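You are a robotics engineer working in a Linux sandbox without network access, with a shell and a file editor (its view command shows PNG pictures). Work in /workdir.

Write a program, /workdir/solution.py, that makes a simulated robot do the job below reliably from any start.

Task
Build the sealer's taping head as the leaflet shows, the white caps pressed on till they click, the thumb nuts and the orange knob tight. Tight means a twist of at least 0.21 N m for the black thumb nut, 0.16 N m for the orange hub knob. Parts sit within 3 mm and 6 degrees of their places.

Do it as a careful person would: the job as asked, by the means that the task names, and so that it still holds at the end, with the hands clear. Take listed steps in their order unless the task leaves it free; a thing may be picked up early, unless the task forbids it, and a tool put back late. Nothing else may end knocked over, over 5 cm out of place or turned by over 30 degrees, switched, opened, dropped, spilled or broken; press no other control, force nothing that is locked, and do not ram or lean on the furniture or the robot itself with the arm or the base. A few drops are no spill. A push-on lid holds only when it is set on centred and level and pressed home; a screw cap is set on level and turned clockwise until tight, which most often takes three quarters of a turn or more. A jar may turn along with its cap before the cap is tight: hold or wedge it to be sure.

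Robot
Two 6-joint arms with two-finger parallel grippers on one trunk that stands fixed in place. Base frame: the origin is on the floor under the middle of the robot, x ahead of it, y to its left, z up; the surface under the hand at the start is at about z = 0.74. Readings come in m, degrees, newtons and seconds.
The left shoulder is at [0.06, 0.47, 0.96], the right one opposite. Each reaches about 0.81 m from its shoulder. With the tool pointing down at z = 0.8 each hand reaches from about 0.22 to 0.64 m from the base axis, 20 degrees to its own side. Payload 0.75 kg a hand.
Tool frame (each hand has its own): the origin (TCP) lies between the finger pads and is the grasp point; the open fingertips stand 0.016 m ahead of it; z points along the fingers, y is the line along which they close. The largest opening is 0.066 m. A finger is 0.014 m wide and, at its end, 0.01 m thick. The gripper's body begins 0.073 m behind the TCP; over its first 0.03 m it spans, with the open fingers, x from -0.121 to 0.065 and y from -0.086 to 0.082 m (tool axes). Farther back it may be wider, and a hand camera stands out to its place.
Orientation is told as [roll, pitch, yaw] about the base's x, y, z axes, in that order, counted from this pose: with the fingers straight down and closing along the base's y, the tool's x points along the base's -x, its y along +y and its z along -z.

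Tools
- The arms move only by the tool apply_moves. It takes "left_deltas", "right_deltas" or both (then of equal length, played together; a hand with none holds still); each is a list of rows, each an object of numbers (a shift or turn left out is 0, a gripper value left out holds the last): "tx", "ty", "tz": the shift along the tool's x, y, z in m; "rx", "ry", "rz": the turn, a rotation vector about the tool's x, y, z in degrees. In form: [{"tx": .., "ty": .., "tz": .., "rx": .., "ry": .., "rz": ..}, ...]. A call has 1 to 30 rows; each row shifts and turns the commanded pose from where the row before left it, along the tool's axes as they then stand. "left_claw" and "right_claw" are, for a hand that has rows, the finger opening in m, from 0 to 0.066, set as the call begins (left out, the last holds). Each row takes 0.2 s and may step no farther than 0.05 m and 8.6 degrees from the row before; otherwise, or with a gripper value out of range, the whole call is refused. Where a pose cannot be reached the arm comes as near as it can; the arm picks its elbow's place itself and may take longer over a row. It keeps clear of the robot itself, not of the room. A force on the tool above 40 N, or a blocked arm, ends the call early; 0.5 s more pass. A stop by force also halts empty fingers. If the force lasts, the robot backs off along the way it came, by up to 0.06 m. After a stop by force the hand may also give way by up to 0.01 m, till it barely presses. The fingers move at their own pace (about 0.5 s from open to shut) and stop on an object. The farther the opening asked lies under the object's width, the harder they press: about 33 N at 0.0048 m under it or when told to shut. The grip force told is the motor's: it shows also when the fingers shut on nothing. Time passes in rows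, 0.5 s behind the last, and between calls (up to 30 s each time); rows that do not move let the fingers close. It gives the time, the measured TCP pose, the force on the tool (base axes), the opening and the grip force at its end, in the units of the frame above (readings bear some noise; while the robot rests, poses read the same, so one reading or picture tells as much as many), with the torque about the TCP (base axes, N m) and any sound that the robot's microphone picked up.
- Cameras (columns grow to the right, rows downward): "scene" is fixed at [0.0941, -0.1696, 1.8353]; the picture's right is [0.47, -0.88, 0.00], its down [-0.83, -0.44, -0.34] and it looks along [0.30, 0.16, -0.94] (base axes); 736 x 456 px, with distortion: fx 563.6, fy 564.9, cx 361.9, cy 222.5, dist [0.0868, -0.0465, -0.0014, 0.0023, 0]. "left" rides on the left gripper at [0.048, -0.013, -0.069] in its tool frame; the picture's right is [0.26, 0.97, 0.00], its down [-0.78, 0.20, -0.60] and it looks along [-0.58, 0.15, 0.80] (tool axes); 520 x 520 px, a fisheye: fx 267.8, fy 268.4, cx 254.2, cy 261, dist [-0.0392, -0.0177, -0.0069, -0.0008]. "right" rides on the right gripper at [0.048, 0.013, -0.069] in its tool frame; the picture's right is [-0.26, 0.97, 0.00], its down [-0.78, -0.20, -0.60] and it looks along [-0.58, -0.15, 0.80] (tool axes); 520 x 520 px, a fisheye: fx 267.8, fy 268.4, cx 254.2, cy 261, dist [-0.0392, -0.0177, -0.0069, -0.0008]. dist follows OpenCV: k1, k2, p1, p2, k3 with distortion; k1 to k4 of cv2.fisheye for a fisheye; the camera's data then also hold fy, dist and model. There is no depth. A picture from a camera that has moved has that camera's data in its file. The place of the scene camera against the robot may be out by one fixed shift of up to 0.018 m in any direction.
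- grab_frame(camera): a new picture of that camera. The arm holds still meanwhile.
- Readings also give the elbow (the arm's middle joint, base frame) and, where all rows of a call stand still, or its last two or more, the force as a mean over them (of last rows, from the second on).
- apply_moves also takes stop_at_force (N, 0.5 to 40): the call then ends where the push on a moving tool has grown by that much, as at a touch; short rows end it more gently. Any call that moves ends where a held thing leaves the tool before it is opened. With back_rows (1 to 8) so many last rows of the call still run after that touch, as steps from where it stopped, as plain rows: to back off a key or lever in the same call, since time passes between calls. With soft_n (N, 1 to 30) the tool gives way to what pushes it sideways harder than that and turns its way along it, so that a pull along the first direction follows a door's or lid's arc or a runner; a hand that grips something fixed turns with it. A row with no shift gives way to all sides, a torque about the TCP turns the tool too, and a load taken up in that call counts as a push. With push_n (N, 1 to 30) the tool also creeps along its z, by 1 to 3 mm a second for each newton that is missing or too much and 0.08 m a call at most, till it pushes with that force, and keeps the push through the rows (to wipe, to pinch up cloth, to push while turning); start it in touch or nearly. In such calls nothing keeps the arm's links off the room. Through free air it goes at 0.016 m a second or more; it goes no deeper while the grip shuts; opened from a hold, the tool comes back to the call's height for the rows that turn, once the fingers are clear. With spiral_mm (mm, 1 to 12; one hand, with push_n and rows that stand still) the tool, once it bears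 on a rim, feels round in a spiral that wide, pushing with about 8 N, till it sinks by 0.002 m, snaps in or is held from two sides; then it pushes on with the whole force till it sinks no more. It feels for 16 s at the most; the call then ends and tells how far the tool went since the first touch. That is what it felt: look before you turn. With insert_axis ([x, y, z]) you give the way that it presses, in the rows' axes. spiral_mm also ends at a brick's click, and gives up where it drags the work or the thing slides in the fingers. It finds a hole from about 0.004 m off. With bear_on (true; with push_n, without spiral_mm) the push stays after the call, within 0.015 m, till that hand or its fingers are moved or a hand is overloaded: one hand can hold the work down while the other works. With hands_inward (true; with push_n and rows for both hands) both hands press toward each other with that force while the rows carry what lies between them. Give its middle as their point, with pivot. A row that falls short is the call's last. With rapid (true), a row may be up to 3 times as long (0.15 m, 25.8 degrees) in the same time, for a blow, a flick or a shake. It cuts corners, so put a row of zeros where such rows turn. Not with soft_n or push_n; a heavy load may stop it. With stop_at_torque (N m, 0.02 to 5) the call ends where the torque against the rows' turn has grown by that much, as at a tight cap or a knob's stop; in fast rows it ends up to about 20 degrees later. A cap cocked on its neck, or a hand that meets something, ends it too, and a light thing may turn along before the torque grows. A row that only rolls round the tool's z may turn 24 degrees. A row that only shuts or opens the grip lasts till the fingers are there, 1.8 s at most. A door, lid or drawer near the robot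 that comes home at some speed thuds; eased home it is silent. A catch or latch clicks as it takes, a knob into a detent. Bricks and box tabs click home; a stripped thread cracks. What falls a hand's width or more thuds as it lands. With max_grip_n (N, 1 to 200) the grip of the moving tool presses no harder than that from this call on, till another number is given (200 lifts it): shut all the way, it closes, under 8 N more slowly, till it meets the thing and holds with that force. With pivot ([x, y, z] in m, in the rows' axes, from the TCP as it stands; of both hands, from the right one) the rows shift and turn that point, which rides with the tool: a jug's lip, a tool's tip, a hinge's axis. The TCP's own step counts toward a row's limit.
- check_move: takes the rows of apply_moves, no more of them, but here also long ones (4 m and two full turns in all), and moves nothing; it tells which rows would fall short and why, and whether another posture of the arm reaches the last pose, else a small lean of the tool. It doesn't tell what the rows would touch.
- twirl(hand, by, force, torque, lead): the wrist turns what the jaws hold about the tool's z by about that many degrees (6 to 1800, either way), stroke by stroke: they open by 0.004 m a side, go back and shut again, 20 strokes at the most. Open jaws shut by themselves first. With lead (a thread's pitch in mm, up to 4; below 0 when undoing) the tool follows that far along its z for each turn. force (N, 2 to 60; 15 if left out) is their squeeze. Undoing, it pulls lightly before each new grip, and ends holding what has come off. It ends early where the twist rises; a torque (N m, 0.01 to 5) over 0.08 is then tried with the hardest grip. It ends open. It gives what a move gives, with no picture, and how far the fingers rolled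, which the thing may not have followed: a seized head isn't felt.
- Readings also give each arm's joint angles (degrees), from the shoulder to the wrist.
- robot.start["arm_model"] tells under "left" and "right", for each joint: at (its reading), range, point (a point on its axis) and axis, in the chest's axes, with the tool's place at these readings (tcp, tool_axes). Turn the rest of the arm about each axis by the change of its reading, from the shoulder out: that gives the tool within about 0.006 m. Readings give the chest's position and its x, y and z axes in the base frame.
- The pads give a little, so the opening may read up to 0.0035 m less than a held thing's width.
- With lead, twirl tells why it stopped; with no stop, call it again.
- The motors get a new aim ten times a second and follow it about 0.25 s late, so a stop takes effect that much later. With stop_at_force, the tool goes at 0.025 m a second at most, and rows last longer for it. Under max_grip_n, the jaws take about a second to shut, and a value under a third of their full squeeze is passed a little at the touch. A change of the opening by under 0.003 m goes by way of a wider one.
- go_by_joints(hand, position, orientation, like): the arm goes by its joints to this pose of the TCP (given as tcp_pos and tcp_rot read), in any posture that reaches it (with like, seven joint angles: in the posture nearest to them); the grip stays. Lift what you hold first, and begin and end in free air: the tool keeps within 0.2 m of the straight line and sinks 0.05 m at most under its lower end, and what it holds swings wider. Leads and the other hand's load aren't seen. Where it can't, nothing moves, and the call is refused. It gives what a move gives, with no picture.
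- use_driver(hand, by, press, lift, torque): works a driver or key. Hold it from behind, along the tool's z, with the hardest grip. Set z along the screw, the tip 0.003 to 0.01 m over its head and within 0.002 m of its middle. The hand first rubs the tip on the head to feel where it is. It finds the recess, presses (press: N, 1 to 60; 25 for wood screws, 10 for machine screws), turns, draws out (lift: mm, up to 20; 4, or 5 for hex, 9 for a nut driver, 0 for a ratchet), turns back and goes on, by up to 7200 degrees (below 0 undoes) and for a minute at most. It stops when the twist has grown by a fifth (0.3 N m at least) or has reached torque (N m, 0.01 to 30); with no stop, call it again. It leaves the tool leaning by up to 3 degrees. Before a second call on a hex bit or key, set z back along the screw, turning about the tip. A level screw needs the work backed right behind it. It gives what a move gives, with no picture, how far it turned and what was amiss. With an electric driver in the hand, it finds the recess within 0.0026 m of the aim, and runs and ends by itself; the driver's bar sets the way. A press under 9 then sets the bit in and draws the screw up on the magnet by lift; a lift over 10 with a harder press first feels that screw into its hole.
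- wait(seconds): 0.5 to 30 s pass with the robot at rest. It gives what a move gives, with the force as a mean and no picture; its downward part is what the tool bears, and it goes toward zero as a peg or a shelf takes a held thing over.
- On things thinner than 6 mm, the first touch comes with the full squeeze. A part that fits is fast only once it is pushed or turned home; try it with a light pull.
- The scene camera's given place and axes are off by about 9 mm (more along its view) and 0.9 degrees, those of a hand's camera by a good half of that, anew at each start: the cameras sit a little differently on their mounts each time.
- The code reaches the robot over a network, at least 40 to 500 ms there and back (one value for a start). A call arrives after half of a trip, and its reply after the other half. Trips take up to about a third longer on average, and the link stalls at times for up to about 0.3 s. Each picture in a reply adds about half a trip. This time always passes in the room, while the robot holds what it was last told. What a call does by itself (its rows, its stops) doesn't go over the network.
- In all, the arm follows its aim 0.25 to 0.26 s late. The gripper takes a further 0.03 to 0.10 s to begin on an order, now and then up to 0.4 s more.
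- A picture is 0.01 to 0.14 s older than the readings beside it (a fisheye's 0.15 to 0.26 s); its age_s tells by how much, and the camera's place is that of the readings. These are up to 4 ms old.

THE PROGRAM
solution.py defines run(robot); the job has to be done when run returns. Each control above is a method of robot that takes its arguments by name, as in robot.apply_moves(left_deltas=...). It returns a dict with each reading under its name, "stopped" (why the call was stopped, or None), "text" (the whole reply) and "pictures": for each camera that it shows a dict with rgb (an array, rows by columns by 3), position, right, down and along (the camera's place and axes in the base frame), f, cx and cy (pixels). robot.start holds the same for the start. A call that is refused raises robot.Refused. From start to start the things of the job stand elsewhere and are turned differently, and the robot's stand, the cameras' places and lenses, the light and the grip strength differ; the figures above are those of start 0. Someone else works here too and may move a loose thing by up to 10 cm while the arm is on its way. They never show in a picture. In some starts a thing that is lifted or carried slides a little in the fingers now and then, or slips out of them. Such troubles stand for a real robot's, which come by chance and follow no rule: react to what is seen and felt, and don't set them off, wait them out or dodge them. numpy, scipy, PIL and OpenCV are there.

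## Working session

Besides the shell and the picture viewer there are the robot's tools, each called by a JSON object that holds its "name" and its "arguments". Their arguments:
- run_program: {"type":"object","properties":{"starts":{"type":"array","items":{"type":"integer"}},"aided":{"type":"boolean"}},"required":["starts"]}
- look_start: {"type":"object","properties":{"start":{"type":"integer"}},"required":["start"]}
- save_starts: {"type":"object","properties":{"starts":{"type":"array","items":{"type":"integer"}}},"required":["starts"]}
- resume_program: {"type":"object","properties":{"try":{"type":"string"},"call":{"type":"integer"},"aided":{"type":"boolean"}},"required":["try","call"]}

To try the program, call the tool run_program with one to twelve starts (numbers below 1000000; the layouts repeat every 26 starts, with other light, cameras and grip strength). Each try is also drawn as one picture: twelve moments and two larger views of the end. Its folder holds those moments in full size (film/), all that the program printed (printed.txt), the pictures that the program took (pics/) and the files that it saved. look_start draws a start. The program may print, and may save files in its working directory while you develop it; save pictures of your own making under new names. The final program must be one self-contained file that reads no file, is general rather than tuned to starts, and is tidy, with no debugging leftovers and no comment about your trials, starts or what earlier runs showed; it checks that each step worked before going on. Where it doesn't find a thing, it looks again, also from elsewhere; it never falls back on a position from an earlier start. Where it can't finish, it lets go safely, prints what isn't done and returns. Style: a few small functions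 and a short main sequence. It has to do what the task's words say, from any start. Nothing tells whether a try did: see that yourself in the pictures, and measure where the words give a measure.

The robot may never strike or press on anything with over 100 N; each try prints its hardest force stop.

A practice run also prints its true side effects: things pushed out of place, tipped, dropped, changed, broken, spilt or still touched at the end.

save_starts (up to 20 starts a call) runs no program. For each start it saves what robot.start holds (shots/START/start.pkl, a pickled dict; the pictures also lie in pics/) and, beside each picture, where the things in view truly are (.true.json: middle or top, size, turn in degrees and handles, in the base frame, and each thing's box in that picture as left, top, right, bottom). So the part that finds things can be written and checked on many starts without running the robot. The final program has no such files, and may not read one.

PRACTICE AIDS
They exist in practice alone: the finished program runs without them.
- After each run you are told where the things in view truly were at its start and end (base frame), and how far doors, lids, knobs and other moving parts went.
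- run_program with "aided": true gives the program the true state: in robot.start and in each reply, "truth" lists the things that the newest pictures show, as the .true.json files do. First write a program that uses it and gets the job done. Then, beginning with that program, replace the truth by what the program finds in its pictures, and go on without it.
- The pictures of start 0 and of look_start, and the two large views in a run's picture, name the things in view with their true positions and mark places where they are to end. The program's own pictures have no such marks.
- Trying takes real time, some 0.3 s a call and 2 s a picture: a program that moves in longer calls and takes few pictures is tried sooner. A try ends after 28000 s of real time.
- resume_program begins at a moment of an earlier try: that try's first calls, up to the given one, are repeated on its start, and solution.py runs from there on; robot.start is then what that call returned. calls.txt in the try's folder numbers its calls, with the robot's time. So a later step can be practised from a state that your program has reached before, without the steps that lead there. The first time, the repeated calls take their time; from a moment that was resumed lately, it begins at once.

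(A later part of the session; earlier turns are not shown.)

```bash
cd /workdir; cat src/i_bench.py src/j_skills.py
```

```text
# ---------------------------------------------------------------- the bench and what lies on it

# Poses of the left hand (x, y, z, yaw, tilt; the right one's are their mirror images) that show the plate and the table.
PLATE_VIEWS = [(330, 90, 960, 0, 0), (400, 0, 960, -45, 20), (430, 140, 930, -90, 0), (400, 200, 920, -60, 35),
               (420, 60, 930, 20, 25), (520, 90, 960, -20, 20), (330, 260, 960, 0, 0)]
TABLE_VIEWS = [(520, 260, 960, 0, 5), (640, 240, 960, -20, 30), (660, 420, 960, 0, 22), (660, 600, 960, 0, 22),
               (520, 600, 960, 0, 0), (520, 430, 960, 0, 0), (330, 430, 960, 0, 0), (330, 600, 960, 0, 0)]
# Poses round a place (beyond it and to its left, as seen from the shoulder, and yaw) that show it from several sides.
ROUND_VIEWS = [(-40, 0, 0), (-140, 70, -25), (-30, 110, -55), (-140, -70, 25), (-30, -110, 55)]


def view_pose(arm, x, y, z, yaw, tilt):
    side = np.sign(SHOULDER[arm.side][1])
    return pose((x, side * y, z), turn('z', side * yaw) @ turn('y', -tilt) @ DOWN)


class Seat:
    """A part's place on its hosts, and how far it slides down its post to get there."""

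    def __init__(self, kind, hosts, xyz, entry, yaw=0):
        self.kind, self.hosts, self.entry, self.local = kind, hosts, entry, pose(xyz, turn('z', yaw))
        self.part, self.done, self.presses = Thing(kind, self.T), False, 0
        self.part.loose = False

    @property
    def T(self):
        if self.kind != 'link':
            return self.hosts[0].T @ self.local
        left, right = (put(host.T, (at, 0, 14)) for host, at in zip(self.hosts, (BLACK_PIN_AT, BLUE_PIN_AT)))
        return pose((left + right) / 2, turn('z', np.degrees(np.arctan2(*(left - right)[1::-1]))))

    def yaw_of(self, T):
        return yaw_of(inv(self.T) @ T)


def leaflet_steps(plate):
    """The seats of all parts in the leaflet's order, in stages after each of which the swing arms are set straight."""
    swings = [Seat(kind, [plate], (*at, 16), 55.7, yaw)
              for kind, at, yaw in zip(('black arm', 'blue arm'), PIVOTS, (212, 148))]
    black, blue = ([seat.part] for seat in swings)
    riders = [Seat('link', black + blue, (0, 0, 0), 14.5),
              Seat('red roller', black, (AXLE_AT, 0, 6), 51.6), Seat('black roller', blue, (AXLE_AT, 0, 6), 51.6),
              *(Seat('cap', swing, (AXLE_AT, 0, 58), 7.6) for swing in (black, blue))]
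    rest = [*(Seat(f'{colour} roller', [plate], (*at, 16), 55.6) for colour, at in zip(('white', 'brass', 'white'), AXLES)),
            *(Seat('tube', [plate], (*at, 16), 71.7) for at in POSTS),
            Seat('cover', [plate], (0, 0, 76), 11.7),
            *(Seat('nut', [plate], (*at, 80), 7.7) for at in POSTS),
            Seat('hub', [plate], (*MAST, 16), 75.5), Seat('roll', [plate], (*MAST, 20), 41.2),
            Seat('knob', [plate], (*MAST, 81.6), 9.9)]
    return [swings, riders, rest]


class Bench:
    """The two arms, the scene (all things known, with their poses) and the seats of the parts."""

    def __init__(self, robot):
        readings = dict(robot.start)
        self.arms = [Arm(robot, side, readings) for side in SHOULDER]
        self.scene, self.phantoms, self.stages, self.plate, self.on_table = [], [], [], None, None

    @property
    def seats(self):
        return sum(self.stages, [])

    def terrain(self, *without):
        return Terrain([thing for thing in self.scene if thing not in without])

    def planner(self, thing, without=(), newcomers=()):
        others = [other for other in self.scene if other not in (thing, *without)]
        return Planner(self.arms, Terrain([*others, *newcomers]), thing)

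    def spots(self, thing, without=(), keep_clear=()):
        """Free places for the thing on the table, away from the work."""
        taken = [other for other in self.scene + [seat.part for seat in self.seats] if other not in (thing, *without)]
        return Spots(Terrain(taken), self.on_table, thing, keep_clear)

    def forget(self, thing):
        self.scene = [other for other in self.scene if other is not thing]

    def park(self, arm):
        if length(arm.tool[:3, 3] - arm.home[:3, 3]) > 40:
            arm.travel(arm.home, self.terrain(arm.held))

    def go(self, arm, T, gap=None):
        """Takes an arm to a pose once the other one is out of its way."""
        self.park(self.arms[arm is self.arms[0]])
        arm.travel(T, self.terrain(arm.held), gap)

    def visit(self, arm, viewpoints):
        """Takes the open hand to one viewpoint after the other, leaving out those that it cannot get to."""
        missed = 0
        for T in viewpoints:
            arm.fix, T = np.eye(4), within_reach(arm.side, T)
            try:
                self.go(arm, raised(T, max(self.terrain().lift(T[None], arm.outline(66))[0], 0)), 66)
                yield arm
            except Mishap:
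                missed += 1
                if missed == len(viewpoints):
                    raise

    def tour(self, place, arm=None):
        """Takes a hand, the nearer one unless one is given, to viewpoints round a place."""
        arm, viewpoints = arm or self.arms[int(place[1] < 0)], []
        shoulder = SHOULDER[arm.side][:2]
        bearing = turn('z', np.degrees(np.arctan2(*(place[:2] - shoulder)[::-1])))
        for beyond, left, yaw in ROUND_VIEWS:
            spot = place[:2] + bearing[:2, :2] @ (beyond, left * np.sign(shoulder[1]))
            spot[0] = max(spot[0], 230, 60 + np.sqrt(max(250 ** 2 - (spot - shoulder)[1] ** 2, 0)))
            lean = turn('y', -25 * ramp(length(spot - shoulder), 500, 680))
            viewpoints.append(pose((*spot, 920), bearing @ lean @ turn('z', yaw * np.sign(shoulder[1])) @ DOWN))
        return self.visit(arm, viewpoints)

    def learn_from(self, arm, view):
        """Improves the arm's model, and the plate's place, by a view of the plate."""
        plate = self.plate if arm.model.sightings else first_sight_of_plate(view)
        if plate and view.at(view.clear, view.pixels(put(plate.T, plate.shape.rims[::5, :3]))).mean() > .3:
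            information = fit_camera(view, [plate], [], (10, 10, 10, 2, 2, 2), 20)
            if support([plate], [view], [])[0] > .35:
                self.plate = self.plate or plate
                self.scene = [self.plate]
                arm.model.add_sighting(view.q, inv(plate.T) @ view.T, information)
                calibrate([a.model for a in self.arms if a.model.sightings], self.plate, False)

    def survey(self):
        """Learns both arms' errors and finds the plate and all else on the table."""
        seen = []
        for arm in self.arms:
            arm.jump(joints_of(arm.side, arm.home))
        for arm in self.arms:
            for shift in np.array(((0, 0, 0, 0, 0), (-30, -40, 20, 15, 0), (30, 40, 20, -15, 0))):
                for _ in self.visit(arm, [view_pose(arm, *spot + shift) for spot in PLATE_VIEWS]):
                    seen.append((arm, arm.look()))
                    self.learn_from(*seen[-1])
                if len(arm.model.sightings) > 3:
                    break
            else:
                raise Unfinished('the base plate was not found')
            seen += [(arm, arm.look()) for _ in self.visit(arm, [view_pose(arm, *spot) for spot in TABLE_VIEWS])]
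        for arm, view in seen:
            view.T = arm.model.tool(view.q) @ arm.model.mount
        self.stages = leaflet_steps(self.plate)
        self.on_table = take_stock([view for _, view in seen], self.scene)

    def review(self, views):
        """Forgets the loose things that the views should show and do not, and looks for all that is missing."""
        for thing in [thing for thing in self.scene if thing.loose]:
            near = [view for view in views_of(thing, views) if length(thing.centre - view.eye) < 350]
            score, count = support([thing], near, self.scene, 3) if len(near) > 2 else (1, 0)
            if count > 60 and score < .2:
                self.forget(thing)
        take_stock(views, self.scene, self.on_table, self.phantoms)

    def search_near(self, place):
        self.review([arm.look() for arm in self.tour(place)])

    def search_all(self):
        """Looks over the whole table again, from other places than before."""
        shift = np.random.uniform((-40, -40, 0, -25, 0), (0, 40, 0, 25, 0))
        self.review([arm.look() for arm in self.arms
                     for _ in self.visit(arm, [view_pose(arm, *spot + shift) for spot in PLATE_VIEWS + TABLE_VIEWS])])

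    def relocate(self, thing):
        """Forgets a thing and looks for it: round its last place, then all over the table."""
        self.forget(thing)
        count = sum(other.kind == thing.kind for other in self.scene)
        self.search_near(thing.centre)
        if sum(other.kind == thing.kind for other in self.scene) <= count:
            self.search_all()

    def loose(self, kind):
        """The loose things of a kind; searches for them if none is known."""
        for searches_left in (2, 1, 0):
            things = [thing for thing in self.scene if thing.kind == kind and thing.loose]
            if things:
                return things
            if searches_left:
                self.search_all()
        raise Unfinished(f'no {kind} was found')

    def look_at_work(self, arm):
        """Takes a picture, and measures in it how the hand holds what it holds and where the hand is."""
        view = arm.look()
        if arm.held and not arm.check_grip(view):
            raise Mishap(f'the {arm.held.kind} is not held as it should be')
        start, covers = view.T, [seat.part for seat in self.seats if seat.kind == 'cover' and seat.done]
        fit_camera(view, [self.plate, *covers], self.scene, (2, 2, 2, .3, .3, .3), 5)
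        arm.fix = view.T @ inv(start) @ arm.fix
        if arm.held:
            arm.held.T = view.T @ inv(start) @ arm.held.T
        return view

    def measure_swings(self, views):
        """Finds how far the swing arms, with all that rides on them, are turned on their pivots."""
        for pivot, swing in ((seat, seat.part) for seat in self.stages[0]):
            riders = [seat.part for seat in self.seats if seat.hosts == [swing] and seat.part in self.scene]
            if swing in self.scene and support([swing, *riders], views, self.scene)[1] > 40:
                search_fit([swing, *riders], views, self.scene, (.4, .4, .02, .01, .01, 3), swing.T,
                           [pose(rot=turn('z', yaw)) for yaw in (-12, -9, -6, -3, 3, 6, 9, 12)])
                play = (swing.T - pivot.T)[:2, 3]
                swing.T = pivot.T @ pose(rot=turn('z', pivot.yaw_of(swing.T)))
                swing.T[:2, 3] += unit(play) * min(length(play), .9)
        for seat in self.stages[1]:
            seat.part.T = seat.T


# ---------------------------------------------------------------- picking and placing

def approach(bench, move):
    """Looks at the thing from close by and brings the fingers to it, unless it lies too far from where the move expects it."""
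    arm, thing, views = move.arm, move.thing, []
    arm.fix, thing.T = np.eye(4), move.source
    lowest = put(thing.T @ move.grasp, finger_points(move.opening))[:, 2].min()
    clear = put(thing.T, thing.shape.rims[:, :3])[:, 2].max() - lowest
    for height in (70, 12 if move.opening else 30):
        above = within_reach(arm.side, raised(thing.T @ move.grasp, clear + height))
        arm.slide(above, 18, still=4) if views else bench.go(arm, above, move.opening)
        views.append(arm.look())
        lean = .3 if thing.level else 3
        fit_things([thing], views, bench.scene, (3, 3, 1.5, lean, lean, 3), 10)
        if support([thing], views[-1:], bench.scene)[0] < .2:
            thing.T = move.source
            bench.phantoms.append(thing)
            raise Mishap(f'the {thing.kind} is not where it was')
    if length(thing.centre - put(move.source, thing.shape.centre)) > 6:
        return False
    tool = thing.T @ move.grasp
    arm.settle(within_reach(arm.side, raised(tool, clear + 12)), 2)
    if not arm.descend(tool):
        raise Mishap(f'something is in the way of the fingers at the {thing.kind}')
    arm.settle(tool, 1.5, tries=2)
    return True


def pick(move):
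    """Shuts the fingers on the thing, which the pads line up with themselves."""
    arm, thing = move.arm, move.thing
    arm.grasp(thing.kind)
    miss = inv(thing.T @ move.grasp) @ arm.tool
    arm.held, arm.source = thing, thing.T
    arm.grip = inv(move.grasp @ pose(miss[:3, 3] * (1, 0, 1), spin(spin_of(miss[:3, :3]) * (0, 1, 0))))


def drag(bench, move):
    """Draws the thing along the table under the fingertips, and looks where it has got to."""
    arm, way = move.arm, move.target @ inv(move.source)
    arm.push(8)
    arm.slide(way @ raised(arm.tool, -2.5), 4, free=False)
    arm.rise(40)
    move.thing.T = move.target
    bench.relocate(move.thing)


def put_down(bench, arm, target):
    """Sets the held thing on the table."""
    thing = arm.held
    bench.go(arm, raised(target, 25) @ inv(arm.grip))
    arm.check_grip(arm.look())
    if arm.descend(raised(target, 6) @ inv(arm.grip)):
        arm.slide(raised(arm.tool, target[2, 3] - (arm.tool @ arm.grip)[2, 3] - 1), 3, free=False)
    arm.let_go()
    thing.T, thing.level = resting(thing.kind, thing.centre[:2], levelled(thing.T)), True
    arm.rise(40)


def set_aside(bench, arm):
    """Puts the held thing down, as it is held, at a free place or else where it came from."""
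    thing, grasp, terrain = arm.held, inv(arm.grip), bench.terrain(arm.held)
    thing.T = arm.tool @ arm.grip
    spots = bench.spots(thing)
    targets = [resting(thing.kind, spot, rot) for rot in YAWS @ levelled(thing.T) for spot in spots(rot)]
    costs = [grasp_costs([arm], terrain, Thing(thing.kind, T), (T @ grasp)[None], 30, [arm.gap + 8])[0].min() for T in targets]
    put_down(bench, arm, [*targets, arm.source][np.argmin([*costs, 6])])


def on_seat(seat, arm):
    """The held thing's foot in the seat's frame."""
    return (inv(seat.T) @ arm.tool @ arm.grip)[:3, 3]


def line_up(arm, tool, tolerance, tries=5):
    """Corrects the hand's pose till the held thing's holes are in place."""
    holes = [(solid.x, solid.y, 0) for solid in arm.held.shape.solids if solid.colour == 'hole']
    arm.settle(tool, tolerance, put(arm.grip, holes), tries)


def aim_at(bench, arm, seat, offset):
    """Brings the held thing over its post, by sight, and gives the tool's pose for that if the way was free.

    The offset is the thing's pose on the seat when it is let go."""
    def at(height):
        return raised(seat.T @ offset, height - offset[2, 3]) @ inv(arm.grip)

    top = max(seat.entry, bench.terrain(arm.held).height_under(put(seat.T @ offset, arm.held.shape.skin)) + offset[2, 3])
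    arm.fix, views = np.eye(4), []
    bench.go(arm, at(top + 26))
    for _ in range(4):
        before = on_seat(seat, arm)
        views.append(bench.look_at_work(arm))
        if seat in bench.stages[1]:
            bench.measure_swings(views)
        if len(views) > 1 and length(on_seat(seat, arm) - before) < 1.3:
            break
        arm.slide(at(top + 12), 5, still=4)
    if top > seat.entry + 6:
        line_up(arm, at(top + 5), 1.5)
    return at(seat.entry + 4) if arm.descend(at(seat.entry + 4)) else None


def slip_on(arm, seat, above, width):
    """Lowers the held thing's hole onto the post below it, at places ever farther round its aim; then feels round by this width."""
    for k in range(5 if width else 12):
        if k:
            arm.rise(6)
        line_up(arm, pose(.6 * np.sqrt(k) * turn('z', 137.5 * k)[:, 0]) @ above, .8, 3 if k else 5)
        arm.slide(raised(arm.tool, seat.entry - 6 - on_seat(seat, arm)[2]), 3, free=False)
        if on_seat(seat, arm)[2] < seat.entry - 3:
            break
    else:
        if width:
            arm.feel_for_post(width)
    x, y, z = on_seat(seat, arm)
    return z < seat.entry - 2 and np.hypot(x, y) < 6


def start_thread(arm, seat, above, width):
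    """Sets the held screw on the post below it and turns it till the thread holds it."""
    line_up(arm, above, .8)
    arm.push(7)
    if width:
        arm.feel_for_post(width)
    start, axis = raised(arm.tool, -2.5), pose((arm.tool @ arm.grip)[:3, 3])
    if length(on_seat(seat, arm)[:2]) > 4:
        return False
    arm.follow([axis @ pose(rot=turn('z', yaw)) @ inv(axis) @ start for yaw in np.linspace(0, -45, 7)], free=False)
    return arm.is_held_down()


def lower(arm, seat, drop):
    """Slides the held thing down its post, feeling round once if it sticks; tells whether the post still guides it."""
    felt = False
    while (before := on_seat(seat, arm)[2]) > drop + 1.5:
        arm.slide(raised(arm.tool, max(-16, drop - 1 - before)), 5, free=False, still=1)
        if on_seat(seat, arm)[2] > before - 2:
            if felt or before < drop + 5:
                break
            arm.feel_for_post(3)
            felt = True
    return length(on_seat(seat, arm)[:2]) < 6


def put_on(bench, arm, seat, offset):
    """Puts the held thing on its post and lets go of it. A post on a single swing arm would give way to feeling round."""
    gives_way = seat in bench.stages[1] and len(seat.hosts) == 1
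    for width in (0, 3, 3, 4) if seat.kind in SCREWS else (0, 0, 0) if gives_way else (3, 4, 6):
        above = aim_at(bench, arm, seat, offset)
        if above is not None and (start_thread(arm, seat, above, width) if seat.kind in SCREWS
                                  else slip_on(arm, seat, above, width) and lower(arm, seat, offset[2, 3])):
            return arm.let_go()
        arm.rise(25)
    raise Mishap(f'the {seat.kind} did not go onto its post')


def examine(bench, seat, thing, arm=None):
    """Looks whether the thing is on its seat and down; enters in the scene what it finds, and notes if the seat is done."""
    seat.part.T = seat.T @ pose(rot=turn('z', seat.yaw_of(thing.T) * (seat.kind not in ('cover', 'link'))))
    others = [other for other in bench.scene if other not in (thing, seat.part)]
    bench.scene, views, viewpoints = others + [seat.part], [], bench.tour(seat.T[:3, 3], arm)
    highest = seat.entry + 3.5 if seat.kind in FASTENERS else 3.3
    expected = 4.5 if seat.done else highest
    for count in (1, 2):
        views += [bench.look_at_work(arm) for arm in islice(viewpoints, count)]
        if seat not in bench.stages[2]:
            bench.measure_swings(views)
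        found, rims = Thing(seat.kind, seat.part.T), seat.part.shape.rims[:, :3]
        found.support = search_fit([found], views, others, (.7, .7, 3, 1.5, 1.5, 2), found.T,
                                   [raised(np.eye(4), height) for height in np.arange(4, seat.entry + 14, 4)])
        lifted = (put(found.T, rims) - put(seat.part.T, rims))[:, 2].max()
        if found.support > .28 and lifted < expected - .7:
            break
    seat.done = found.support > .22 and lifted < expected and (seat.done or seat.kind not in FASTENERS)
    if found.support <= .22:
        bench.relocate(seat.part)
    elif lifted >= highest:
        bench.scene = others + [found]


# ---------------------------------------------------------------- making parts fast

# How a screw is turned: the hold, the opening between strokes, the twist (N m) that makes it tight and the grip (N) for that.
TURNING = {
    'nut': (Hold(27.2, [(-PAD_X, 0, 14, ahead, cost) for ahead, cost in ((8, 0), (11, .3), (14, .9))], ALL_ROUND, 45, True),
            37, .21, 200),
    'knob': (Hold(35.2, [(-PAD_X, 0, 17, ahead, ahead / 20) for ahead in (4, 8, 12)], ALL_ROUND, 50, True), 49, .16, 26)}
PINCHING = {
    'axle': Hold(9.8, [(AXLE_AT, 0, 45, 4, 0)], (0, 15, -15, 30, -30, 180, 195, 165, 210, 150), 40, False),
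    'cap': Hold(17.8, [(AXLE_AT, 0, 64.5, ahead, 0) for ahead in (12, 14)], (0, 15, -15, 30, -30, 180, 195, 165, 210, 150), 30, False)}


def reach_for(bench, arm, tool, gap):
    """Brings the empty hand down to a pose at the work, corrected by a look from above."""
    arm.fix = np.eye(4)
    bench.go(arm, raised(tool, 40), max(gap, 45))
    bench.look_at_work(arm)
    arm.slide(raised(tool, 24), gap=gap)
    arm.settle(raised(tool, 24), 2)
    if not arm.descend(tool):
        raise Mishap('something is in the way of the fingers')
    arm.settle(tool, 1)


def press_home(bench, seat):
    """Presses on a cap with the shut fingertips till it clicks; one that bears three full presses is home already."""
    arm, tool = best_pose(bench.arms, bench.terrain(seat.part), seat.part, touching(put(seat.T, (0, 0, 21)), 25), 0)
    clicks = arm.clicks
    reach_for(bench, arm, tool, 0)
    arm.push(34)
    seat.presses += arm.upthrust > 30
    seat.done = arm.clicks > clicks or seat.presses > 2
    return arm


def turn_once(arm, seat, tools, force=None, **options):
    """One stroke clockwise and back, idle unless a force for the grip is given. Gives the twist at its end, if it got there."""
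    opening, axis = TURNING[seat.kind][1], put(inv(tools[0]), [put(seat.T, (0, 0, 12))])
    if force:
        arm.grasp(seat.kind, force)
    try:
        twist = arm.twist if arm.follow(tools[1:], free=False, still=0, **options) else np.nan
    finally:
        arm.set_gap(opening)
    reached = np.argmax((tools[:, :3, :3] * arm.tool[:3, :3]).sum((1, 2)))
    arm.follow(tools[reached::-1])
    arm.settle(tools[0], 1.2, axis)
    return twist


def tighten(bench, seat):
    """Turns a screw in long strokes till it resists, then in short ones till it has borne the twist asked for several times.

    The twist has eased a little by the time it is read, so that many strokes that come near it count as well."""
    hold, opening, needed, force = TURNING[seat.kind]
    arm, tools = best_stroke(bench.arms, bench.terrain(seat.part), seat.part, hold, opening)
    reach_for(bench, arm, tools[0], opening)
    idle, resists, proof = np.nan_to_num(turn_once(arm, seat, tools[:4])), False, 0
    for _ in range(24 + 16 * len(ALL_ROUND) // (len(tools) - 1)):
        if resists:
            twist = turn_once(arm, seat, tools[:4], force) - idle
            proof += 1 if twist > needed + .03 else .25 * (twist > .13)
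        else:
            twist, proof = turn_once(arm, seat, tools, 26, stop_at_torque=.3) - idle, 0
        resists = not twist < (.1 if resists else .15)
        if proof >= 3:
            seat.done = True
            return arm
    raise Mishap(f'the {seat.kind} does not get tight')


def centre_swings(bench):
    """Turns the swing arms to the middle of their travel by pinching their axles or caps; tells whether they are there."""
    hold = PINCHING['cap' if bench.stages[1][-1].done else 'axle']
    for tolerance in np.linspace(1.6, 2.5, 7):
        with suppress(Mishap):
            bench.measure_swings([bench.look_at_work(arm) for arm in islice(bench.tour(put(bench.plate.T, (-60, 0, 0))), 2)])
            seat = max(bench.stages[0], key=lambda seat: abs(seat.yaw_of(seat.part.T)))
            astray = np.radians(abs(seat.yaw_of(seat.part.T))) * AXLE_AT
            if astray < tolerance:
                return True
            gap = hold.width + 2 * astray + 14
            arm, tool = best_pose(bench.arms, bench.terrain(), Thing(seat.kind, seat.T), seat.T @ grasps_of(hold)[0], gap)
            reach_for(bench, arm, tool, gap)
            arm.set_gap(0, max_grip_n=200)
            arm.set_gap(hold.width + 12)
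            for moved in [seat, *bench.stages[1]] if hold is PINCHING['axle'] else bench.stages[0] + bench.stages[1]:
                moved.part.T = moved.T
    return False
```

```bash
cd /workdir; cat src/k_main.py src/e_kinematics.py; cat src/b_parts.py; cat dev/exp1.py
```

```text
# ---------------------------------------------------------------- the job

def is_shut_in(bench, thing, newcomer):
    """Whether the newcomer would touch the thing or keep the fingers from it."""
    gap = newcomer.shape.distance(put(inv(newcomer.T) @ thing.T, thing.shape.skin[::5])).min()
    return gap < 6 or gap < 90 and bench.planner(thing, newcomers=[newcomer]).effort > bench.planner(thing).effort + 1.5


def plan(bench, thing, seat, without=()):
    return bench.planner(thing, without).onto(seat.T, seat.entry, bench.spots(thing, without))


def blockers(bench, thing, seat, others):
    """As few of the others as have to go so that the thing can get to the seat; none if that does not help."""
    def nearness(other):
        return min(other.shape.distance(put(inv(other.T), place)) for place in (thing.centre, seat.part.centre))

    others = sorted(others, key=nearness)[:6]
    if np.isinf(plan(bench, thing, seat, others).cost):
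        return []
    for spared in others[::-1]:
        rest = [other for other in others if other is not spared]
        if rest and np.isfinite(plan(bench, thing, seat, rest).cost):
            others = rest
    return others


def next_move(bench, seat, cleared):
    """The next move toward filling the seat: one that clears the way, or else one of a part that belongs there."""
    move = min((plan(bench, thing, seat) for thing in bench.loose(seat.kind)),
               key=lambda move: move.cost + length(move.thing.centre - seat.T[:3, 3]) / 400)
    thing = move.thing
    others = [other for other in bench.scene if other.loose and other is not thing and cleared.count(other) < 2]
    in_the_way = [other for other in others if is_shut_in(bench, other, seat.part)]
    if np.isinf(move.cost):
        in_the_way += blockers(bench, thing, seat, others)
        if not in_the_way and np.isinf(bench.planner(thing).effort):
            in_the_way = [thing, *sorted(others, key=lambda other: length(other.centre - thing.centre))[:2]]
    for other in in_the_way:
        planner, spots = bench.planner(other), bench.spots(other, keep_clear=(thing.centre, seat.part.centre))
        away = planner.drag() if np.isinf(planner.effort) else planner.away(spots)
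        if np.isfinite(away.cost):
            cleared.append(other)
            return away
    return move


def carry_out(bench, move, seat):
    """Drags the thing, or picks it up and puts it on the table or on the seat."""
    if np.isinf(move.cost):
        bench.phantoms.append(move.thing)
        raise Mishap(f'the hands cannot get the {seat.kind} to its place')
    if not approach(bench, move):
        return
    if not move.opening:
        return drag(bench, move)
    pick(move)
    if not move.final:
        return put_down(bench, move.arm, move.target)
    clicks = move.arm.clicks
    put_on(bench, move.arm, seat, inv(seat.T) @ move.target)
    seat.done = seat.kind == 'cap' and move.arm.clicks > clicks
    examine(bench, seat, move.thing, move.arm)


def recover(bench, seat, thing):
    """After a mishap with a thing: empties the hand and finds out where the thing is."""
    arm = next((arm for arm in bench.arms if arm.held), None)
    x, y, z = on_seat(seat, arm) if arm else (inv(seat.T) @ thing.T)[:3, 3]
    at_seat = thing.kind == seat.kind and np.hypot(x, y) < 8
    if arm and arm.grips(thing.kind) and not (at_seat and z < seat.entry + 2):
        set_aside(bench, arm)
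        return
    if arm:
        arm.let_go()
    if at_seat:
        examine(bench, seat, thing)
    else:
        bench.relocate(thing)


def fit_part(bench, seat):
    """Brings a part to its seat and makes it fast there. Till a step has worked, its thing's place is in doubt."""
    cleared, in_doubt, trouble = [], None, 'it took too many moves'
    for arm in bench.arms:
        arm.bad_poses = []
    for _ in range(18):
        try:
            if in_doubt:
                recover(bench, seat, in_doubt)
            elif seat.part in bench.scene:
                in_doubt = seat.part
                examine(bench, seat, seat.part, (press_home if seat.kind == 'cap' else tighten)(bench, seat))
            else:
                move = next_move(bench, seat, cleared)
                in_doubt = move.thing
                carry_out(bench, move, seat)
            in_doubt = None
            if seat.done:
                return
        except Mishap as mishap:
            trouble = mishap
            for arm in bench.arms:
                arm.bad_poses.append(arm.tool)
    raise Unfinished(f'the {seat.kind} could not be fitted: {trouble}')


def stand_back(bench):
    """Puts down what is held, at last right where it is, and takes both hands away from the work."""
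    for last_try, arm in product((False, False, True), bench.arms):
        with suppress(Mishap):
            if arm.held and arm.grips(arm.held.kind) and not last_try:
                set_aside(bench, arm)
            elif arm.held:
                with suppress(Mishap):
                    skin = put(arm.tool @ arm.grip, arm.held.shape.skin)
                    arm.descend(raised(arm.tool, bench.terrain(arm.held).height_under(skin) * arm.grips(arm.held.kind)))
                arm.let_go()
            bench.park(arm)


def run(robot):
    bench = Bench(robot)
    try:
        bench.survey()
        for stage in bench.stages:
            for seat in stage:
                fit_part(bench, seat)
            straight = centre_swings(bench)
        print('The taping head is built' + ('.' if straight else ', but its swing arms are not in the middle of their travel.'))
    except Exception as trouble:
        missing = [seat.kind for seat in bench.seats if not seat.done] if bench.stages else ['all parts']
        print(f'Not finished: {trouble}. Not fitted: {", ".join(missing)}.')
    finally:
        stand_back(bench)


# ---------------------------------------------------------------- the arms' geometry

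SHOULDER = {'left': np.array((60., 470, 960)), 'right': np.array((60., -470, 960))}
UPPER_ARM, FOREARM, HAND = np.array((60., 0, 300)), 300, 199.8
DOWN = np.diag((-1., 1, -1))


def poses(places, rots):
    places, rots = np.asarray(places), np.asarray(rots)
    T = np.zeros(np.broadcast_shapes(places.shape[:-1], rots.shape[:-2]) + (4, 4))
    T[..., :3, :3], T[..., :3, 3], T[..., 3, 3] = rots, places, 1
    return T


def about(axis, degrees):
    """Turns about one of the axes 0, 1, 2, for any array of angles."""
    angle, i, j = np.radians(degrees), (axis + 1) % 3, (axis + 2) % 3
    rots = np.zeros(np.shape(angle) + (3, 3))
    rots[..., axis, axis], rots[..., i, i], rots[..., j, j] = 1, np.cos(angle), np.cos(angle)
    rots[..., j, i], rots[..., i, j] = np.sin(angle), -np.sin(angle)
    return rots


def links_of(side, q):
    """The places and axes of the six joints, and the tool's pose."""
    rot, axes = np.eye(3), []
    for k, axis in enumerate((2, 1, 1, 2, 1, 2)):
        rot = rot @ about(axis, q[..., k])
        axes.append(rot[..., axis])
        if k == 1:
            elbow = SHOULDER[side] + rot @ UPPER_ARM
    wrist = elbow + FOREARM * axes[3]
    places = np.stack(np.broadcast_arrays(SHOULDER[side], SHOULDER[side], elbow, wrist, wrist, wrist), -2)
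    return places, np.stack(axes, -2), poses(wrist + HAND * axes[5], rot)


def tool_of(side, q):
    return links_of(side, q)[2]


def joints_of(side, T):
    """The joint angles for tool poses, elbow up."""
    wrist = T[..., :3, 3] - HAND * T[..., :3, 2] - SHOULDER[side]
    upper, crank = length(UPPER_ARM), np.arctan2(UPPER_ARM[0], UPPER_ARM[2])
    bend = np.arccos(np.clip((length(wrist) ** 2 - upper ** 2 - FOREARM ** 2) / (2 * upper * FOREARM), -1, 1))
    lean = np.arctan2(length(wrist[..., :2]), wrist[..., 2])
    lean = lean - np.arctan2(FOREARM * np.sin(bend), upper + FOREARM * np.cos(bend))
    waist = np.arctan2(wrist[..., 1], wrist[..., 0])
    M = np.swapaxes(about(2, np.degrees(waist)) @ about(1, np.degrees(lean + bend)), -1, -2) @ T[..., :3, :3]
    return np.degrees(np.stack([waist, lean - crank, bend + crank, np.arctan2(M[..., 1, 2], M[..., 0, 2]),
                                np.arccos(np.clip(M[..., 2, 2], -1, 1)), np.arctan2(M[..., 2, 1], -M[..., 2, 0])], -1))


class Model:
    """How an arm's true geometry differs from its readings, learnt from pictures of the base plate.

    The 18 errors are the joints' offsets, the base's shift and turn, and the camera's shift and turn."""
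    SPREAD = np.diag((.3, .4, .3, 2.5, 2, 2.2, 1.5, 1.2, 1, .2, .35, .15, .6, .6, .6, .3, .3, .06))
    SPREAD[(0, 7, 6), (3, 3, 4)] = -.78, -2, 6.6

    def __init__(self, side, mount):
        self.side, self.first_mount, self.errors, self.sightings = side, mount, np.zeros(18), []

    @property
    def base(self):
        return pose(SHOULDER[self.side] + self.errors[6:9], spin(self.errors[9:12])) @ pose(-SHOULDER[self.side])

    @property
    def mount(self):
        return self.first_mount @ pose(self.errors[12:15], spin(self.errors[15:]))

    def tool(self, q):
        return self.base @ tool_of(self.side, q + self.errors[:6])

    def joints(self, T):
        return joints_of(self.side, inv(self.base) @ T) - self.errors[:6]

    def add_sighting(self, q, camera_on_plate, information):
        doubt = inv(information) + np.diag(np.repeat((.3, .05), 3) ** 2)
        self.sightings.append((q, camera_on_plate, np.linalg.cholesky(inv(doubt)).T))

    def misfit(self, scaled_errors, plate_pose):
        self.errors = self.SPREAD @ scaled_errors
        q, cameras, weights = map(np.array, zip(*self.sightings))
        seen, expected = plate_pose @ cameras, self.tool(q) @ self.mount
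        miss = np.c_[(seen - expected)[:, :3, 3], spin_of(seen[:, :3, :3] @ np.swapaxes(expected[:, :3, :3], 1, 2))]
        miss = np.einsum('nij,nj->ni', weights, miss)
        return np.r_[scaled_errors, (miss / (1 + length(miss)[:, None] ** 2 / 25) ** .25).ravel()]


def calibrate(models, plate, plate_known=True):
    """Fits the arms' errors, and the plate's place unless that is known, to all sightings."""
    start = plate.T

    def misfit(x):
        plate.T = start if plate_known else start @ pose((*10 * x[:2], 0), turn('z', x[2]))
        return np.concatenate([x[:3] / 20] + [model.misfit(part, plate.T)
                                              for model, part in zip(models, x[3:].reshape(-1, 18))])

    first = np.concatenate([np.zeros(3)] + [np.linalg.solve(Model.SPREAD, model.errors) for model in models])
    misfit(least_squares(misfit, first, method='lm', max_nfev=8 * len(first), ftol=1e-4).x)


# ---------------------------------------------------------------- the parts, each with z = 0 at its foot

TABLE = 740
POSTS = [(38, 134), (38, -134), (-39, 12)]
AXLES = [(37, 58), (27, 0), (33, -58)]
PIVOTS = [(-15, 100), (-15, -100)]
MAST = (135, -30)
AXLE_AT, BLACK_PIN_AT, BLUE_PIN_AT, LINK_HOLE_AT = 85, -32, 34.5, 103


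def roller(colour, radius, height, bore, *more):
    return Shape(Solid(colour, radius, 0, height), Solid('hole', bore, 0, height), *more)


def rubber_roller(colour):
    return Shape(Solid(colour, 24, 1.2, 48.8), Solid('bush', 10.4, 0, 50), Solid('hole', 5.6, 0, 50))


def swing_arm(colour, pin):
    tail = min(pin, 0)
    return Shape(Solid(colour, 8.9, 0, 5.8, (AXLE_AT + tail) / 2, 0, (AXLE_AT - tail) / 2),
                 Solid(colour, 10.9, 0, 55.8), Solid('hole', 5.8, 0, 55.8),
                 Solid('steel', 4.9, 6, 57.6, AXLE_AT), Solid('steel', 2.7, 58, 65.6, AXLE_AT),
                 Solid('steel', 5.8, 6, 13.8, pin), Solid('steel', 2.9, 14, 28.5, pin))


SHAPES = {
    'plate': Shape(
        Solid('yellow', 8, 12.3, 15.8, 0, 0, 47, 142), Solid('grey', 1, 0, 11.8, 0, 0, 49, 179),
        Solid('grey', 8, 12, 15.8, 102, -30, 46, 14), Solid('steel', 3.8, 16, 91.5, *MAST),
        *(Solid('steel', 3.8, 16, 87.7, *at) for at in POSTS),
        *(Solid('steel', 3.9, 16, 71.6, *at) for at in AXLES),
        *(Solid('steel', 4.9, 16, 71.7, *at) for at in PIVOTS),
        *(Solid('steel', 2.4, 16, 25.4, x, side * y) for x, y in ((-28, 74.5), (-43.5, 99.5)) for side in (1, -1)),
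        *(Solid('steel', 2, 16, 20.2, 3, side * 160.5, 6, 13.5) for side in (1, -1))),
    'board': Shape(Solid('wood', .5, 0, 9.5, 0, 0, 164, 99),
                   *(Solid('wood', 2.6, 9.5, 27.5, x, y) for x in (0, 66, 132) for y in (-66, 0, 66) if x or y > 0)),
    'leaflet': Shape(Solid('white', .5, 0, 1, 0, 0, 149.5, 209.5)),
    'rack': Shape(*(Solid('white', 1, 0, 15.3, x, 0, 6, 84) for x in (65, -65)), Solid('white', .5, 0, 4, 0, 0, 60, 11.3)),
    'cover': Shape(
        Solid('yellow', 8, 0, 3.8, 0, 0, 47, 142), Solid('ruddy', 6, 4, 16, 10), Solid('ruddy', 10.9, 16, 33.6, 10),
        Solid('bush', 1, 3.5, 3.9, -27, -79, 12, 33), *(Solid('hole', 4.6, 0, 3.8, *at) for at in POSTS)),
    'roll': Shape(Solid('brown', 57.9, 0, 48), Solid('core', 40.5, 0, 48), Solid('hole', 37.6, 0, 48)),
    'hub': Shape(Solid('black', 44.9, 0, 3.6), Solid('black', 10.9, 3.6, 65.4), Solid('hole', 4.4, 0, 65.4),
                 *(Solid('black', 2, 3.6, 45.2, *turn('z', a)[:2, 0] * 22, 13, 0, a) for a in (90, 210, 330))),
    'black arm': swing_arm('black', BLACK_PIN_AT),
    'blue arm': swing_arm('blue', BLUE_PIN_AT),
    'link': Shape(Solid('grey', 8.9, 0, 8.8, 0, 0, LINK_HOLE_AT),
                  *(Solid('hole', 4.2, 0, 8.8, side * LINK_HOLE_AT) for side in (1, -1))),
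    'red roller': rubber_roller('red'),
    'black roller': rubber_roller('black'),
    'brass roller': roller('brass', 13.8, 53.3, 4.7),
    'white roller': roller('white', 11.9, 53.6, 4.6),
    'knob': Shape(Solid('orange', 17, 7, 19), Solid('orange', 9.4, 0, 7), Solid('hole', 4.3, 0, 19),
                  *(Solid('orange', 6, 7, 18.2, *turn('z', a)[:2, 0] * 13.4) for a in range(0, 360, 60))),
    'nut': Shape(Solid('black', 13.6, 6.5, 15.7), Solid('black', 8.9, 0, 6.5), Solid('hole', 4.2, 0, 15.7)),
    'cap': Shape(Solid('white', 8.9, 0, 12.1), Solid('hole', 3.6, 0, 8)),
    'tube': roller('steel', 7.9, 59.6, 4.4)}
def run(robot):
    bench,_=load_state('/workdir/runs/019_start93/state0712.pkl',robot); arm=bench.arms[1]; arm.held=None
    q0=arm.q; P=builtins.print
    def show(tag,stop): P(tag,'lag',f1((arm.q-Dev.sent[-1])[1:3]),'dq',f1((arm.q-q0)[[1,2,4]]),'z %.0f'%arm.read[2,3],FT(arm),'gap %.1f'%arm.gap,(stop or '')[:70])
    def go(tag,aims,still=2,stride=41):
        stop=None; path=[arm.aim]
        for a in aims:
            n=int(length((tool_of('right',a)-tool_of('right',path[-1]))[:3,3])/stride)+1; path+=list(np.linspace(path[-1],a,n+1)[1:])
        stop=arm.send(path[1:],still); show(tag,stop); return stop
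    d=lambda s,e=0:q0+np.array((0,s,e,0,-s-e+0.,0))*(1,1,1,1,0,1)
    def back():
        arm.relax(); go(' back',[d(-2.5,-1),d(-1,-.3)],3,12)
    P(q0,friction('right',q0)); arm.relax()
    for e in (-1.5,0):
        for s in range(2,11):
            if go('step %d %.1f'%(s,e),[d(-s,e)]): break
        back()
    for stride in (41,20,7):
        for e in (-1.5,-.7,0):
            go('shoulder stride %d e %.1f'%(stride,e),[d(-1,e),d(-13,e)],3,stride); back()
    try: arm.jump(d(-13,-1)); show('jump',arm.readings['stopped'])
    except Mishap as m: P(m)
```

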